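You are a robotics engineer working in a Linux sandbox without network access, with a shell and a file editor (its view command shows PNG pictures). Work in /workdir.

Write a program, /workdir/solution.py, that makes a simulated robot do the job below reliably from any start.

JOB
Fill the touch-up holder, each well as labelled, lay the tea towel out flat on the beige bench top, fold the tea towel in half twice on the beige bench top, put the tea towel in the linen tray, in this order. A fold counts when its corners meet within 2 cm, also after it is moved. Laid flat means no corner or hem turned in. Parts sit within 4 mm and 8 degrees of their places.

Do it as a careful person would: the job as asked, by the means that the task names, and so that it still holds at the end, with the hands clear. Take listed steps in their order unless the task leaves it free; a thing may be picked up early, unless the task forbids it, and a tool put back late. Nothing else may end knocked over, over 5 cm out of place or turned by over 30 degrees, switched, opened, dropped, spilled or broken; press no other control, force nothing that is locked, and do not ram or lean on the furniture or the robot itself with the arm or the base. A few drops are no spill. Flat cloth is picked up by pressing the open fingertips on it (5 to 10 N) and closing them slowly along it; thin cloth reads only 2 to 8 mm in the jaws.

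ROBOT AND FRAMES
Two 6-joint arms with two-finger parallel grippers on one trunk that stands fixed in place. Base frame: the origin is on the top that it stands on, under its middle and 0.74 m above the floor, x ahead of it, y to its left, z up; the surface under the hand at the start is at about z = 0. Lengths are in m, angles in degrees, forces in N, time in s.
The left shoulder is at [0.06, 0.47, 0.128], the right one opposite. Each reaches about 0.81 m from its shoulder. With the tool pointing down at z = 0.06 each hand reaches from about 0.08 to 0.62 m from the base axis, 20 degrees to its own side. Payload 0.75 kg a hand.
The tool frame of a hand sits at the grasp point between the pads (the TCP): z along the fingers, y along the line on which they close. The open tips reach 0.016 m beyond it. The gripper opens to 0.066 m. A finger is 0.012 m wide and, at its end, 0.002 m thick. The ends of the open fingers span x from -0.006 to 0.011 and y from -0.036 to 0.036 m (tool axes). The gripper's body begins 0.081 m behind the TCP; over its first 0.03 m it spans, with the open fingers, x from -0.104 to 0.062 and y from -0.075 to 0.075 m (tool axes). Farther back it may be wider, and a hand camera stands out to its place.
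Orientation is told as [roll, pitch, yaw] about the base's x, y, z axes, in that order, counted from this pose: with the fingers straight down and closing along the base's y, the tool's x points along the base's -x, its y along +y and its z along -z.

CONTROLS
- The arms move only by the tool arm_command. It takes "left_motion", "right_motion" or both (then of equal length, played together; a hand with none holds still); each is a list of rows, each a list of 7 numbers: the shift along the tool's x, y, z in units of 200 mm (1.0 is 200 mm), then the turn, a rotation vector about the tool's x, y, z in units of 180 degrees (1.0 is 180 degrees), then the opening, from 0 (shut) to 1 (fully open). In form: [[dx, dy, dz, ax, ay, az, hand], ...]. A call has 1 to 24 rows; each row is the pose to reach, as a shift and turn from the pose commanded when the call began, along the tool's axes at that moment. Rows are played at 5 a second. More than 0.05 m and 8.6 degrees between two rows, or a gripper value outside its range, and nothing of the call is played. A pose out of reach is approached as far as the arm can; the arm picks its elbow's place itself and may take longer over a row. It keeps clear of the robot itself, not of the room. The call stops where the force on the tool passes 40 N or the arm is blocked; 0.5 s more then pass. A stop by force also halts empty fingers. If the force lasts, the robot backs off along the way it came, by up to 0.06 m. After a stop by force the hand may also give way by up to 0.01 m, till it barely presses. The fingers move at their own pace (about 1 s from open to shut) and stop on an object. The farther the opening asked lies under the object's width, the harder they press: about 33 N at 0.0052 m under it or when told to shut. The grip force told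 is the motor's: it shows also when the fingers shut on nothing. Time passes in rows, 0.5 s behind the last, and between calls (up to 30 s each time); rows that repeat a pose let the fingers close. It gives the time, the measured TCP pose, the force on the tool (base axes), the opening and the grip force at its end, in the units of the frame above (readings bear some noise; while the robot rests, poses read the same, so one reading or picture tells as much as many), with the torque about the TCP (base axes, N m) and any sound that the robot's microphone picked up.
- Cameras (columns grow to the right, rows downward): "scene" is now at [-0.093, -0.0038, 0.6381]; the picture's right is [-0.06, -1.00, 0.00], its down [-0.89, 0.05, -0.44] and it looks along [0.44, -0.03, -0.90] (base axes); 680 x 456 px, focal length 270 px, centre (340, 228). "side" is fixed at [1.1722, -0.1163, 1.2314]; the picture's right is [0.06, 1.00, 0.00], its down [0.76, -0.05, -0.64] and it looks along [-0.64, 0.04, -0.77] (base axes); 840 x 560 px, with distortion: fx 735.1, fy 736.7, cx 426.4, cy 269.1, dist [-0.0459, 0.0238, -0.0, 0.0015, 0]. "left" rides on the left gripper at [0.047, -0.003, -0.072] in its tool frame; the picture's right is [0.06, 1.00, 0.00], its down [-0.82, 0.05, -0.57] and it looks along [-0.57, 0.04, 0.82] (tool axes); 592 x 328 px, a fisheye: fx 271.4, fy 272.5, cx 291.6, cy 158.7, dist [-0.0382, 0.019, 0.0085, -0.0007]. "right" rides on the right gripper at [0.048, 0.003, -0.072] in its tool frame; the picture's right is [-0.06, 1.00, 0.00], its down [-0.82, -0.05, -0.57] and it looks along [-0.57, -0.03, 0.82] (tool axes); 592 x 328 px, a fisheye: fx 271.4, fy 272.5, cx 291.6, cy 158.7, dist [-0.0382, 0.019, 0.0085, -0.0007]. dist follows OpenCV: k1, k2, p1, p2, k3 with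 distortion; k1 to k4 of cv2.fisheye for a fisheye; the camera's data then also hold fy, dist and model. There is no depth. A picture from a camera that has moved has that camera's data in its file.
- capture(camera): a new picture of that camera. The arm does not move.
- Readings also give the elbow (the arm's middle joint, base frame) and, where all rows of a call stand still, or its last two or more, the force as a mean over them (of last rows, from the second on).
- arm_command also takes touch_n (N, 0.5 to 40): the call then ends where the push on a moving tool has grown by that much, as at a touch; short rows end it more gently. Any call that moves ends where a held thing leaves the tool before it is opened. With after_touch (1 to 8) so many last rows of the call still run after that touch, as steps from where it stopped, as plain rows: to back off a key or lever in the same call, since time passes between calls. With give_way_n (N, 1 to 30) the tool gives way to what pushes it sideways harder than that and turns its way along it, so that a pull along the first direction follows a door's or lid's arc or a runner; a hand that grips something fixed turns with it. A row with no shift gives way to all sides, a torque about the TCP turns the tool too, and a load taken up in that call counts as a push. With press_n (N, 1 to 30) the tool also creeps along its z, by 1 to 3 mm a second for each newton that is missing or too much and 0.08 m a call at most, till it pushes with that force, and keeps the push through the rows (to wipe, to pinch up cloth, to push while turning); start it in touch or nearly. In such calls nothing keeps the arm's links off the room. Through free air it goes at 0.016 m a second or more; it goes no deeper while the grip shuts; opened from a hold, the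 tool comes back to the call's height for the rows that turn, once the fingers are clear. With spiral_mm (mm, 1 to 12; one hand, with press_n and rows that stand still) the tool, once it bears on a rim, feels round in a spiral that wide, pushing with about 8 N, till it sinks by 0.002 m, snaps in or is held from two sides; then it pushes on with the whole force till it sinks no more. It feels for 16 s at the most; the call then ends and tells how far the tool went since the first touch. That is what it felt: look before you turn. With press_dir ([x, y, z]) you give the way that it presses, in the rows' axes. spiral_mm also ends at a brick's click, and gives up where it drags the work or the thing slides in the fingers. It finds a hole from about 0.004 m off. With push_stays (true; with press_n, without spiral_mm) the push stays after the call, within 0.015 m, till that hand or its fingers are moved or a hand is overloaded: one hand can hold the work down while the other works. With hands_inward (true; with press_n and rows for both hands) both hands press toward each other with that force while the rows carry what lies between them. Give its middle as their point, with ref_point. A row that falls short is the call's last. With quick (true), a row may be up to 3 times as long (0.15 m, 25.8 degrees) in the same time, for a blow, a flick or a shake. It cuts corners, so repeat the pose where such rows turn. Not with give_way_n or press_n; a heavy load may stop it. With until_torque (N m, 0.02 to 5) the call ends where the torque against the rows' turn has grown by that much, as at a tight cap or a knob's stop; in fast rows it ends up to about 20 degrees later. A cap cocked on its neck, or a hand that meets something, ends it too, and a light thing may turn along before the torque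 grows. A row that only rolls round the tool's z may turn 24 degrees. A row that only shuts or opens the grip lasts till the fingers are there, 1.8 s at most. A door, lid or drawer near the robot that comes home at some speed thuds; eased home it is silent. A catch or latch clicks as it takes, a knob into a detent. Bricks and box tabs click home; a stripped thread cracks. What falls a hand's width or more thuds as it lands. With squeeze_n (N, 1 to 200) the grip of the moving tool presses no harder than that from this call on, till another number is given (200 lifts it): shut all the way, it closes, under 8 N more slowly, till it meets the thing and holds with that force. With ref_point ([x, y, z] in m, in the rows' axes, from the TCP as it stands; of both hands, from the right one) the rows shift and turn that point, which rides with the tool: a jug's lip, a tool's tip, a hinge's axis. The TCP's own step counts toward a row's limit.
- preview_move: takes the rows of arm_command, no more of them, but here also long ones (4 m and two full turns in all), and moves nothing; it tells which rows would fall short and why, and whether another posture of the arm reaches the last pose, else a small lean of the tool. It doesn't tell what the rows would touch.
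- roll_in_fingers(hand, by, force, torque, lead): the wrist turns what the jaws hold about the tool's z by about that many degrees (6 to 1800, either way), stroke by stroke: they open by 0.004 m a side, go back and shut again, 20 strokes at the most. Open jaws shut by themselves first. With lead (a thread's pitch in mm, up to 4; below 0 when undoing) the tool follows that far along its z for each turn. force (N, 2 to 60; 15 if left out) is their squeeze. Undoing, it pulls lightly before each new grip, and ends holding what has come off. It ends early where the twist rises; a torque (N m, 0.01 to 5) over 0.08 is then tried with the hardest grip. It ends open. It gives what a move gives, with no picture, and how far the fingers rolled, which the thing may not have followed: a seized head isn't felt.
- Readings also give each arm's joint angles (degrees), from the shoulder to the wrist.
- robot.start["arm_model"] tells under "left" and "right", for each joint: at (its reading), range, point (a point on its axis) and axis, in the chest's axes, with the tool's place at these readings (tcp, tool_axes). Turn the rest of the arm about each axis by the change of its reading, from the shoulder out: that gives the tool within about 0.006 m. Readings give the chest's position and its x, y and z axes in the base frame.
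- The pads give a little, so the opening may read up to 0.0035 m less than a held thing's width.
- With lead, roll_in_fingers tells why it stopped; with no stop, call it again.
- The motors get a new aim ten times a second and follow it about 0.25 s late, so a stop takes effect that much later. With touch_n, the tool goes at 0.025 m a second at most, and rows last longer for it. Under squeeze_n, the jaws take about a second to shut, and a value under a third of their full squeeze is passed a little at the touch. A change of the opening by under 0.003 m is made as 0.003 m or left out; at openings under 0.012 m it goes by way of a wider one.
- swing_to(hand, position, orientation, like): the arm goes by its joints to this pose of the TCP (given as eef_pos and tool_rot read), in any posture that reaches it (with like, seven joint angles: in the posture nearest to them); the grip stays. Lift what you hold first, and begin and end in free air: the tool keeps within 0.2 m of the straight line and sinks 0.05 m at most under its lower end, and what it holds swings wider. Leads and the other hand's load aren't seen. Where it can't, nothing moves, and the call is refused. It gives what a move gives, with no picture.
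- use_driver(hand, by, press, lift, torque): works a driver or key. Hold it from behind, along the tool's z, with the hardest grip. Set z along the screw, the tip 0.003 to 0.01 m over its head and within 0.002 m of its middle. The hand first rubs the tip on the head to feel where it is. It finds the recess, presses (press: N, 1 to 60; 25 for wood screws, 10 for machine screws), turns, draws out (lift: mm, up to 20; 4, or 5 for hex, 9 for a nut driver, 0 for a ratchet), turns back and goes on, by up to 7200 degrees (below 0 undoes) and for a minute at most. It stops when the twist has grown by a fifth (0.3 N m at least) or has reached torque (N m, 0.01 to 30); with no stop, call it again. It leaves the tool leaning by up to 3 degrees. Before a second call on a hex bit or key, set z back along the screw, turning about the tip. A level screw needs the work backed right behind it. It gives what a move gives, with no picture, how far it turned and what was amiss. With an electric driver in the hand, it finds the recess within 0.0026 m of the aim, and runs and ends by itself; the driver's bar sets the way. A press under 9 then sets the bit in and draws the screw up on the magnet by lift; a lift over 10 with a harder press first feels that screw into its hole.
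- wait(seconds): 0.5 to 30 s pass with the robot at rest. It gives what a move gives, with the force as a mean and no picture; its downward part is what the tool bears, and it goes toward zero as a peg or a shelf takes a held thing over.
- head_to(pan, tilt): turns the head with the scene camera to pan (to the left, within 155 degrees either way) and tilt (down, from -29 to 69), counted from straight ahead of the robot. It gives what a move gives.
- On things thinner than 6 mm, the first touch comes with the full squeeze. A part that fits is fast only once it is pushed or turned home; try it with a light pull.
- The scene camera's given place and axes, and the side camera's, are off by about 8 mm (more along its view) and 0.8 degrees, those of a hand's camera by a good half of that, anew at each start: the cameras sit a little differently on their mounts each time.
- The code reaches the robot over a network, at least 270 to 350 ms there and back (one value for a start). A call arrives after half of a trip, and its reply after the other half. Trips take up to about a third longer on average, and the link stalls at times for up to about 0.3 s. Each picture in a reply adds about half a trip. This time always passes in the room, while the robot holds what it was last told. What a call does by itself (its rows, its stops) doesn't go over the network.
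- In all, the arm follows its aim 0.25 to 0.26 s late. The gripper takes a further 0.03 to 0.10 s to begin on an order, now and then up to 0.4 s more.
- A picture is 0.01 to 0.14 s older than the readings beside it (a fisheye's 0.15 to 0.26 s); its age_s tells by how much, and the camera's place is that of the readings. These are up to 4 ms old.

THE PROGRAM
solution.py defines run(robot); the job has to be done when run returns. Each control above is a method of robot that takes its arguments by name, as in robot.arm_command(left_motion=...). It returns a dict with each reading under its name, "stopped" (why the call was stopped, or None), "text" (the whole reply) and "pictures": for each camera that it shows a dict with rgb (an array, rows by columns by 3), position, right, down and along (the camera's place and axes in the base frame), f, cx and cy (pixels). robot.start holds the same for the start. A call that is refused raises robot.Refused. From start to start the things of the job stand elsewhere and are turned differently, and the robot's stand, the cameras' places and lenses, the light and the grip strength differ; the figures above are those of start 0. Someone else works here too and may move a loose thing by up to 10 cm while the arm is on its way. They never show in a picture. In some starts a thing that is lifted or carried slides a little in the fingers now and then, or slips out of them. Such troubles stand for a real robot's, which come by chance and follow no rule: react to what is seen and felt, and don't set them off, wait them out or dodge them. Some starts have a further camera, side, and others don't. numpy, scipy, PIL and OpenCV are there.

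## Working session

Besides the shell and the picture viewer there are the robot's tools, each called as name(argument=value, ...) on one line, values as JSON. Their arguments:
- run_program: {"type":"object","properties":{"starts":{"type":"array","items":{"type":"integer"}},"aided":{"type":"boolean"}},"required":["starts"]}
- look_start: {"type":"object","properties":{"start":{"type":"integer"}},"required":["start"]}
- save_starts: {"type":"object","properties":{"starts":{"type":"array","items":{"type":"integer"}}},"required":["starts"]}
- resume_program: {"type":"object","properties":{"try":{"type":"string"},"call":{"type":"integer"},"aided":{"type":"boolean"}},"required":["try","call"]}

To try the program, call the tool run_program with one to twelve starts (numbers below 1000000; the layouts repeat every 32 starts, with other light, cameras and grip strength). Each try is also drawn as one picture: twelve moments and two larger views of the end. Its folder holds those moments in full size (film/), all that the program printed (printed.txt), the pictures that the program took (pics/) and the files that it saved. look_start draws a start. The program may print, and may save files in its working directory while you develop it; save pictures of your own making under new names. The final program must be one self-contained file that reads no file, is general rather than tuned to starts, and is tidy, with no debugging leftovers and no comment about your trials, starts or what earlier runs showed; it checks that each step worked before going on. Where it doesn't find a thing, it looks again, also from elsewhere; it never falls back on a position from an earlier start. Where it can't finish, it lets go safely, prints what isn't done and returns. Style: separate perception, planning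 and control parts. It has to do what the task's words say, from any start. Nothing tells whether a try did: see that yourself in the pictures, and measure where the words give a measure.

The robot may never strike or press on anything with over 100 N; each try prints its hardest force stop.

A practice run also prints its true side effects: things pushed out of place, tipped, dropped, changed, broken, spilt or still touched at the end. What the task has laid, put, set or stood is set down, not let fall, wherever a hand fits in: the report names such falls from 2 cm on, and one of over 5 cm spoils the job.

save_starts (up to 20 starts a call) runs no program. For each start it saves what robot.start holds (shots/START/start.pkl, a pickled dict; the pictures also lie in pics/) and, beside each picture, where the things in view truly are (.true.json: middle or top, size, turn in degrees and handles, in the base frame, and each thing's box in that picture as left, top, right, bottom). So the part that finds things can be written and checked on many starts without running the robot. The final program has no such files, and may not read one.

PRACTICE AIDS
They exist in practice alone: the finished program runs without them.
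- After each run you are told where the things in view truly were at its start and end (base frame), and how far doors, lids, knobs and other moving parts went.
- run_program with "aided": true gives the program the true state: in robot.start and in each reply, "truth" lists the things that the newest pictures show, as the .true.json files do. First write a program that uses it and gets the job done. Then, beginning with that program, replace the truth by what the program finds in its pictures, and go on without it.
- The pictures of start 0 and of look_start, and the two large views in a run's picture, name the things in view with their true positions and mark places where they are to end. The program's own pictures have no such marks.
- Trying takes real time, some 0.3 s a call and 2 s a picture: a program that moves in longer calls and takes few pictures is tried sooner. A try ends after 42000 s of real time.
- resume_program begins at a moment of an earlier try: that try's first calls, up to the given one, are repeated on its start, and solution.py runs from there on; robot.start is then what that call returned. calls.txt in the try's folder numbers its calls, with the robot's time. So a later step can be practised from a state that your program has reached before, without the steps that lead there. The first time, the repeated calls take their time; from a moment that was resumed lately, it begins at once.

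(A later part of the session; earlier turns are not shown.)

```bash
cd /workdir && ls && wc -l src/*.py exp/*.py && cat src/00_head.py src/10_geometry.py
```

```text
build.py
dev
exp
pics
runs
shots
solution.py
src
start0
tmp
    31 src/00_head.py
   234 src/10_geometry.py
   228 src/20_see_base.py
   153 src/21_see_holder.py
   233 src/22_see_containers.py
   197 src/30_plan.py
   176 src/40_control.py
    90 src/50_setup.py
   319 src/51_fill.py
    32 exp/common.py
    19 exp/e1.py
    19 exp/e10.py
    25 exp/e11.py
    17 exp/e12.py
    20 exp/e13.py
    18 exp/e14.py
     6 exp/e15.py
    10 exp/e16.py
    19 exp/e17.py
    25 exp/e2.py
    15 exp/e3.py
    25 exp/e4.py
    11 exp/e5.py
    11 exp/e6.py
    15 exp/e7.py
    15 exp/e8.py
    21 exp/e9.py
     7 exp/resume.py
   107 exp/tw.py
   252 exp/tw2.py
  2350 total
"""Fill the touch-up holder, lay the tea towel flat, fold it twice and put it in the linen tray.

The file has five parts: geometry, perception, planning, control and the job itself.
Lengths are in metres and angles in radians unless a name or a call says degrees.
"""
import copy
import functools
import itertools
from collections import namedtuple

import cv2
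import numpy as np
from scipy import ndimage
from scipy.optimize import least_squares
from scipy.spatial.transform import Rotation
import os, pickle, sys, time  # dev
np.set_printoptions(suppress=True, precision=4, linewidth=200)  # dev
DEV = dict(n=0, t=0.0, f=None, calls=0, robot=None)  # dev
def log(*a):  # dev
    if DEV['f'] is None: DEV['f'] = open('log.txt', 'a') if DEV['robot'] else sys.stdout  # dev
    print('[%d %.0f]' % (DEV['calls'], DEV['t']), *a, file=DEV['f'], flush=True)  # dev
def dump(name, obj):  # dev
    if DEV['robot']: pickle.dump(obj, open('d%04d_%s.pkl' % (DEV['calls'], name), 'wb'))  # dev
def show(name, rgb):  # dev
    if DEV['robot']: cv2.imwrite('v%04d_%s.jpg' % (DEV['calls'], name), np.ascontiguousarray(rgb[..., ::-1]))  # dev
def show_edges(name, view):  # dev
    im = np.where(view.blocked[..., None] > 0, view.rgb // 2 + np.uint8([40, 0, 0]), view.rgb).astype(np.uint8)  # dev
    im = cv2.resize(im, None, fx=2, fy=2, interpolation=cv2.INTER_CUBIC)  # dev
    for (u, v), ok in zip(*DEV['edges']): cv2.circle(im, (int((u * 2 + .5) * 8), int((v * 2 + .5) * 8)), 8, (0, 255, 0) if ok else (255, 0, 0), -1, shift=3)  # dev
    show(name, im); return im  # dev
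def view_state(v): return {k: (tuple(x) if isinstance(x, Pose) else x) for k, x in vars(v).items() if k != 'colour'}  # dev


# ======================================================================================
# Geometry: poses, the arms' kinematics and the cameras
# ======================================================================================

UP = np.array([0.0, 0.0, 1.0])
FINGERS_DOWN = np.diag([-1.0, 1.0, -1.0])
FULL_GAP = 0.066
TIP_LENGTH = 0.016
FINGERTIP = np.array([0.004, 0.0, TIP_LENGTH])

Pose = namedtuple("Pose", "p R")


def unit(v):
    v = np.asarray(v, float)
    return v / np.maximum(np.linalg.norm(v, axis=-1, keepdims=True), 1e-12)


def length(v):
    return np.linalg.norm(v, axis=-1)


def at(xy, z):
    """Points at height z over the given places."""
    xy = np.asarray(xy, float)[..., :2]
    return np.concatenate([xy, np.broadcast_to(z, xy.shape[:-1])[..., None]], axis=-1)


def heading(v):
    return np.arctan2(v[1], v[0])


def direction(angle):
    return np.stack([np.cos(angle), np.sin(angle)], axis=-1)


def left_of(v):
    return np.stack([-v[..., 1], v[..., 0]], axis=-1)


def wrap(angle, period=2 * np.pi):
    return (angle + period / 2) % period - period / 2


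def turn(vector):
    return Rotation.from_rotvec(vector).as_matrix()


def turn_between(a, b):
    """The rotation vector, in base axes, that takes orientation a to orientation b."""
    return Rotation.from_matrix(b @ a.T).as_rotvec()


def about_y(a):
    c, s = np.cos(a), np.sin(a)
    return np.array([[c, 0, s], [0, 1, 0], [-s, 0, c]])


def about_z(a):
    c, s = np.cos(a), np.sin(a)
    return np.array([[c, -s, 0], [s, c, 0], [0, 0, 1]])


def pointing_down(yaw, lean=0.0, lean_heading=None):
    """A tool orientation: fingers down, then leant so that they point toward lean_heading."""
    toward = yaw if lean_heading is None else lean_heading
    axis = np.array([np.sin(toward), -np.cos(toward), 0.0])
    return turn(axis * lean) @ about_z(yaw) @ FINGERS_DOWN


def blend(a, b, t):
    return Pose(a.p + t * (b.p - a.p), turn(t * turn_between(a.R, b.R)) @ a.R)


def compose(a, b):
    return Pose(a.p + a.R @ b.p, a.R @ b.R)


def relative(a, b):
    """Pose b as seen from pose a."""
    return Pose(a.R.T @ (b.p - a.p), a.R.T @ b.R)


def nudged(pose, shift_and_turn):
    return Pose(pose.p + shift_and_turn[:3], turn(shift_and_turn[3:]) @ pose.R)


def pivoted(pose, pivot, shift_and_turn):
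    """A pose turned about a pivot, and shifted."""
    R = turn(shift_and_turn[3:])
    return Pose(pivot + shift_and_turn[:3] + R @ (pose.p - pivot), R @ pose.R)


def flat_pose(xy, yaw=0.0, z=0.0):
    return Pose(at(xy, z), about_z(yaw))


def placed(pose, points):
    return pose.p + np.asarray(points) @ pose.R.T


class Kinematics:
    """One arm's joints, and the fixed errors between its readings and its true pose."""

    UPPER_ARM = np.array([0.06, 0.0, 0.30])
    FOREARM = 0.30
    HAND = 0.20
    LIMITS = np.radians([[-175, 175], [-104, 70], [2, 178], [-175, 175], [-105, 126], [-175, 175]])

    def __init__(self, side):
        self.mirror = 1.0 if side == "right" else -1.0
        self.shoulder = np.array([0.06, -0.47 * self.mirror, 0.128])
        self.joint_errors = np.zeros(6)

    def from_readings(self, degrees):
        m = self.mirror
        return np.radians(np.delete(degrees, 2)) * [m, 1, 1, m, 1, m]

    def links(self, q):
        """The elbow, the wrist and the tool pose."""
        waist = about_z(q[0])
        elbow = self.shoulder + waist @ about_y(q[1]) @ self.UPPER_ARM
        forearm = waist @ about_y(q[1] + q[2])
        wrist = elbow + self.FOREARM * forearm[:, 2]
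        R = forearm @ about_z(q[3]) @ about_y(q[4]) @ about_z(q[5])
        return elbow, wrist, Pose(wrist + self.HAND * R[:, 2], R)

    def forward(self, q):
        return self.links(q)[2]

    def inverse(self, pose):
        """The elbow-up joints for a pose; a pose beyond reach gives the stretched arm."""
        d = pose.p - self.HAND * pose.R[:, 2] - self.shoulder
        upper, fore, span = length(self.UPPER_ARM), self.FOREARM, length(d)
        crank = np.arctan2(self.UPPER_ARM[0], self.UPPER_ARM[2])
        inner = np.arccos(np.clip((upper ** 2 + span ** 2 - fore ** 2) / (2 * upper * span), -1, 1))
        bend = np.arccos(np.clip((span ** 2 - upper ** 2 - fore ** 2) / (2 * upper * fore), -1, 1))
        q = np.zeros(6)
        q[:3] = heading(d), np.arctan2(length(d[:2]), d[2]) - inner - crank, bend + crank
        w = (about_z(q[0]) @ about_y(q[1] + q[2])).T @ pose.R
        q[3:] = np.arctan2(w[1, 2], w[0, 2]), np.arccos(np.clip(w[2, 2], -1, 1)), np.arctan2(w[2, 1], -w[2, 0])
        return q

    def margin(self, pose):
        """How far the pose keeps the joints from their limits and from stretched postures."""
        q = self.inverse(pose)
        low, high = self.LIMITS.T
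        stretched = q[2] - np.radians(26)
        straight_wrist = q[4] - np.radians(15)
        rolled = np.radians(100) - abs(q[3])
        return min((q - low).min(), (high - q).min(), stretched, straight_wrist, rolled)

    def shifted(self, pose, q, errors):
        a, b = self.forward(q), self.forward(q + errors)
        return Pose(pose.p + b.p - a.p, b.R @ a.R.T @ pose.R)

    def true_pose(self, read, q):
        return self.shifted(read, q, self.joint_errors)

    def read_pose(self, true):
        """The reading that the arm shows when the tool truly is at this pose."""
        return self.shifted(true, self.inverse(true), -self.joint_errors)

    def azimuth(self, point):
        return heading(np.asarray(point)[:2] - self.shoulder[:2])


class View:
    """A picture with the lens and the pose of the camera that took it."""

    def __init__(self, picture):
        self.rgb = np.asarray(picture["rgb"])
        u, _, v = np.linalg.svd(np.array([picture["right"], picture["down"], picture["along"]], float).T)
        self.given = self.pose = Pose(np.array(picture["position"], float), u @ v)
        self.focal = np.array([picture["f"], picture.get("fy", picture["f"])], float)
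        self.centre = np.array([picture["cx"], picture["cy"]], float)
        self.fisheye = np.array(picture["dist"], float) if picture.get("model") == "fisheye" else None
        self.blocked = np.zeros(self.rgb.shape[:2], np.uint8)
        if self.fisheye is not None:
            rows, cols = np.indices(self.blocked.shape)
            self.blocked[np.hypot(cols - self.centre[0], rows - self.centre[1]) > 0.48 * self.rgb.shape[1]] = 1

    def _bend(self, angle):
        return 1 + np.polyval(np.append(self.fisheye[::-1], 0.0), angle ** 2)

    def pixels(self, local):
        if self.fisheye is None:
            return local[..., :2] / np.maximum(local[..., 2:], 1e-3) * self.focal + self.centre
        radius = np.maximum(length(local[..., :2]), 1e-9)
        angle = np.minimum(np.arctan2(radius, local[..., 2]), 1.5)
        return local[..., :2] * (angle * self._bend(angle) / radius)[..., None] * self.focal + self.centre

    def project(self, points):
        return self.pixels((np.asarray(points, float) - self.pose.p) @ self.pose.R)

    def local_rays(self, uv):
        m = (np.asarray(uv, float) - self.centre) / self.focal
        if self.fisheye is None:
            return unit(at(m, 1.0))
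        angle = bent = np.maximum(length(m), 1e-9)
        for _ in range(8):
            angle = bent / self._bend(angle)
        return at(m * (np.sin(angle) / bent)[..., None], np.cos(angle))

    def rays(self, uv):
        return self.local_rays(uv) @ self.pose.R.T

    def on_level(self, uv, z):
        """Where the rays through these pixels meet the level plane at height z."""
        rays = self.rays(uv)
        return self.pose.p + rays * ((z - self.pose.p[2]) / np.minimum(rays[..., 2], -1e-3))[..., None]

    def sample(self, image, uv, outside=0.0):
        """Values of an image of this view's size at pixel positions of any shape."""
        uv = np.asarray(uv, np.float32)
        flat = uv.reshape(-1, 2)
        grid = np.resize(flat, (len(flat) // 1024 + 1, 1024, 2))
        values = cv2.remap(image, grid, None, cv2.INTER_LINEAR, borderValue=(outside,) * 4)
        return values.reshape((-1,) + image.shape[2:])[:len(flat)].reshape(uv.shape[:-1] + image.shape[2:])

    def sees(self, uv):
        return self.sample(self.blocked.astype(np.float32), uv, outside=1.0) < 0.01

    def outline_of(self, points):
        """A mask of the convex body that these points span."""
        mask = np.zeros_like(self.blocked)
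        points = np.asarray(points, float).reshape(-1, 3)
        points = points[(points - self.pose.p) @ self.pose.R[:, 2] > 0.005]
        if len(points) > 2:
            hull = cv2.convexHull(np.round(np.clip(self.project(points), -2000, 2000) * 8).astype(np.int32))
            cv2.fillConvexPoly(mask, hull, 1, shift=3)
        return mask
```

```bash
cd /workdir && cat src/40_control.py src/50_setup.py
```

```text
# ======================================================================================
# Control: moving the arms and taking pictures
# ======================================================================================

ROW_TIME = 0.2
MAX_ROWS = 24
MAX_STEP = 0.045
MAX_TURN = np.radians(8.0)


class Trouble(Exception):
    """A step could not be done."""


class Arm:
    """One arm's latest readings and the pose that it was last told to take."""

    def __init__(self, side, reply):
        self.side = side
        self.kinematics = Kinematics(side)
        self.note(reply)
        self.command, self.command_known = self.read, False
        self.told_gap = min(self.gap, FULL_GAP)
        self.mount = None

    def note(self, reply):
        def reading(name):
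            return np.array(reply[self.side + "_" + name], float)

        R = Rotation.from_euler("xyz", reading("tool_rot"), degrees=True).as_matrix() @ FINGERS_DOWN
        self.read = Pose(reading("eef_pos"), R)
        self.angles = reading("joint angles")
        self.joints = self.kinematics.from_readings(self.angles)
        self.gap = float(reading("finger_gap"))
        self.force = reading("contact_force")

    @property
    def pose(self):
        """Where the tool truly is."""
        return self.kinematics.true_pose(self.read, self.joints)

    @property
    def aim(self):
        """Where the tool would truly be if it followed its command exactly."""
        return self.kinematics.true_pose(self.command, self.kinematics.inverse(self.command))

    def parts(self):
        return arm_parts(self.kinematics, self.joints + self.kinematics.joint_errors, self.gap)

    def rows(self, poses, gaps):
        steps = [relative(self.command, pose) for pose in poses]
        return [[*(step.p / 0.2).tolist(), *(Rotation.from_matrix(step.R).as_rotvec() / np.pi).tolist(),
                 float(np.clip(gap / FULL_GAP, 0, 1))] for step, gap in zip(steps, gaps)]


def timed(routes, speed):
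    """Poses, one a row, along routes of equally many corners that are to be travelled together."""
    def rows_needed(a, b):
        return max(length(b.p - a.p) / min(speed * ROW_TIME, MAX_STEP), length(turn_between(a.R, b.R)) / MAX_TURN)

    needs = np.max([[rows_needed(a, b) for a, b in zip(route, route[1:])] for route in routes], axis=0)
    reached = np.append(0.0, np.cumsum(needs + 1e-6))
    count = int(np.ceil(reached[-1]))
    places = np.interp(np.arange(1, count + 1) / count * reached[-1], reached, np.arange(len(reached)))
    legs = np.minimum(places.astype(int), len(needs) - 1)
    return [[blend(route[leg], route[leg + 1], place - leg) for leg, place in zip(legs, places)] for route in routes]


class Rig:
    """The robot's controls, in true poses."""

    def __init__(self, robot):
        self.robot = robot
        self.left, self.right = self.arms = [Arm(side, robot.start) for side in ("left", "right")]
        self.head_camera = None
        self.bench_colours = {}
        DEV['robot'] = robot; DEV['rig'] = self  # dev

    def call(self, control, **arguments):
        DEV['calls'] += 1  # dev
        reply = getattr(self.robot, control)(**arguments)
        if "left_eef_pos" in reply:
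            for arm in self.arms:
                arm.note(reply)
        DEV['t'] = reply.get('t', DEV['t']); DEV['reply'] = reply  # dev
        if reply.get('truth'): DEV.setdefault('truth', {}).update({t['name']: t for t in reply['truth']})  # dev
        if reply['stopped']: log('   stopped:', reply['stopped'])  # dev
        return reply

    def play(self, tracks, gaps, **options):
        """Plays each arm's poses (as read) with its openings; returns why it stopped early, if it did."""
        count = len(next(iter(tracks.values())))
        size = int(np.ceil(count / np.ceil(count / MAX_ROWS)))
        for first in range(0, count, size):
            part = slice(first, first + size)
            motions = {arm.side + "_motion": arm.rows(poses[part], gaps[arm][part]) for arm, poses in tracks.items()}
            reply = self.call("arm_command", **motions, **options)
            stopped = reply["stopped"] or next((key for key in reply if "out of reach" in key), None)
            if stopped and not reply["stopped"]: log('   SHORT', stopped, reply[stopped])  # dev
            for arm, poses in tracks.items():
                arm.command, arm.told_gap = poses[part][-1], gaps[arm][part][-1]
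                if stopped or "press_n" in options:
                    arm.command, arm.command_known = arm.read, False
            if stopped:
                return stopped
        return None

    def travel(self, routes, speed=0.22, gap=None, rest=0, **options):
        """Takes each arm through its true poses; rest rows at the end stand still."""
        tracks = timed([[arm.command] + [arm.kinematics.read_pose(pose) for pose in route]
                        for arm, route in routes.items()], speed)
        tracks = {arm: track + track[-1:] * rest for arm, track in zip(routes, tracks)}
        gaps = {arm: [arm.told_gap if gap is None else gap] * len(track) for arm, track in tracks.items()}
        return self.play(tracks, gaps, **options)

    def move(self, arm, *route, **options):
        return self.travel({arm: route}, **options)

    def shift(self, arm, offset, **options):
        """Moves the command by an offset in base axes."""
        aim = arm.aim
        return self.move(arm, Pose(aim.p + offset, aim.R), **options)

    def home_in(self, arm, goal, **options):
        """Moves so that the tool itself comes to the goal, if it trails its command as it does now."""
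        aim, pose = arm.aim, arm.pose
        return self.move(arm, Pose(goal.p + aim.p - pose.p, aim.R @ pose.R.T @ goal.R), **options)

    def grip(self, arms, gap, rows=1, **options):
        """Takes the fingers to a gap, evenly over some rows."""
        gaps = {arm: np.linspace(min(arm.gap, FULL_GAP), gap, rows + 1)[1:] for arm in arms}
        return self.play({arm: [arm.command] * rows for arm in arms}, gaps, **options)

    def swing(self, arm, pose):
        """Goes to a nearby pose by the joints, which also makes the command known again."""
        read = arm.kinematics.read_pose(pose)
        orientation = Rotation.from_matrix(read.R @ FINGERS_DOWN).as_euler("xyz", degrees=True)
        stopped = self.call("swing_to", hand=arm.side, position=read.p.tolist(), orientation=orientation.tolist(),
                            like=arm.angles.tolist())["stopped"]
        arm.command, arm.command_known = (arm.read, False) if stopped else (read, True)
        return stopped

    def regain_command(self, arm):
        if not arm.command_known:
            self.swing(arm, arm.aim)

    def capture(self, camera):
        return View(self.call("capture", camera=camera)["pictures"][camera])

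    def _balanced(self, view, camera):
        bench = bench_colour_in(view)
        if bench is not None:
            self.bench_colours[camera] = bench
        balance(view, self.bench_colours.get(camera, BENCH_COLOUR))
        DEV['view'] = view  # dev
        return view

    def look(self, arm):
        """A picture from an arm's hand camera, with the robot's own parts marked as in the way."""
        view = self.capture(arm.side)
        view.pose = compose(arm.pose, arm.mount or relative(arm.read, view.given))
        block(view, [placed(arm.pose, part) for part in finger_parts(arm.gap)], margin=4)
        block(view, self.other(arm).parts())
        return self._balanced(view, arm.side)

    def overview(self):
        """A picture from the head camera, with the arms marked as in the way."""
        view = self.capture("scene")
        view.pose = self.head_camera or view.given
        block(view, self.left.parts() + self.right.parts())
        return self._balanced(view, "scene")

    def other(self, arm):
        return self.right if arm is self.left else self.left


# ======================================================================================
# The job: getting the cameras and the arms to agree
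# ======================================================================================

HEAD_TILT_DEGREES = 62.0


def park(rig, *arms):
    """Raises the hands and takes them to the sides, out of the head camera's way."""
    def route(arm):
        start = raised(arm.aim, max(arm.aim.p[2], SAFE_HEIGHT + 0.01))
        return [start] + arc(arm.kinematics, start, parking_pose(arm.kinematics))

    rig.travel({arm: route(arm) for arm in arms})
    for arm in arms:
        rig.regain_command(arm)


def measure_mount(rig, arm):
    view = rig.capture(arm.side)
    arm.mount = find_camera_mount(view, relative(arm.read, view.given), arm.gap)
    return arm.mount is not None


def calibrate(rig, holder):
    """Learns the errors of both arms from pictures of the holder; returns the holder's pose."""
    sightings = []
    for arm in rig.arms:
        poses = calibration_poses(arm.kinematics, at(holder.p, HOLDER_TOP), 7)
        for y in (0.2, 0.3, 0.1):
            rig.move(arm, Pose(np.array([0.28, -y * arm.kinematics.mirror, SAFE_HEIGHT]), pointing_down(0.0)),
                     gap=FULL_GAP)
            if measure_mount(rig, arm):
                break
        else:
            raise Trouble(f"the {arm.side} camera does not show the fingertips")
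        mount = arm.mount
        for pose in poses:
            rig.move(arm, pose, rest=1)
            view = rig.look(arm)
            yaws = heading(holder.R[:, 0]) + np.radians(np.arange(-9, 10, 3))
            rough, score = search_holder(view, holder.p, 0.08, yaws, 0.003)
            log('sighting', arm.side, arm.pose.p, (rough.p - holder.p) * 1000, score)  # dev
            camera = camera_against_holder(view, rough, [0.01] * 3 + [0.05] * 3, (7, 5, 3, 2, 1.5))
            show_edges('cal', view)  # dev
            if camera is not None:
                sightings.append(Sighting(arm.kinematics, arm.read, arm.joints, mount, camera))
                holder, solved = solve_calibration(sightings, holder)
                for each in rig.arms:
                    if each.kinematics in solved:
                        each.kinematics.joint_errors, each.mount = solved[each.kinematics]
        log(arm.side, 'joint errors', np.degrees(arm.kinematics.joint_errors), 'mount', arm.mount.p, 'holder', holder.p, np.degrees(heading(holder.R[:, 0])))  # dev
        park(rig, arm)
    return holder


def line_up_head(rig, view, seen, holder):
    """Corrects the head camera's pose so that it sees the holder where the hands found it."""
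    camera = camera_against_holder(view, seen, [0.004, 0.004, 0.012] + [0.012] * 3, (2, 1.5, 1))
    if camera is not None:
        view.pose = rig.head_camera = compose(holder, camera)


def find_holder(rig):
    """A picture of the head camera that shows the holder, and the holder's pose in it."""
    for pan in (0.0, 12.0, -8.0):
        rig.call("head_to", pan=pan, tilt=HEAD_TILT_DEGREES)
        view = rig.overview()
        holder = holder_in_overview(view)
        if holder is not None:
            return view, holder
    raise Trouble("the holder was not found")


def set_up(rig):
    """Calibrates on the holder, anew if that is moved meanwhile; returns its pose and the bench's edges."""
    for arm in rig.arms:
        rig.regain_command(arm)
    park(rig, *rig.arms)
    _, before = find_holder(rig)
    for _ in range(3):
        holder = calibrate(rig, before)
        view, after = find_holder(rig)
        if length(after.p - before.p) < 0.004 and length(turn_between(after.R, before.R)) < 0.03:
            line_up_head(rig, view, after, holder)
            return holder, find_bench(view)
        before = after
    raise Trouble("the holder does not stay in its place")
```

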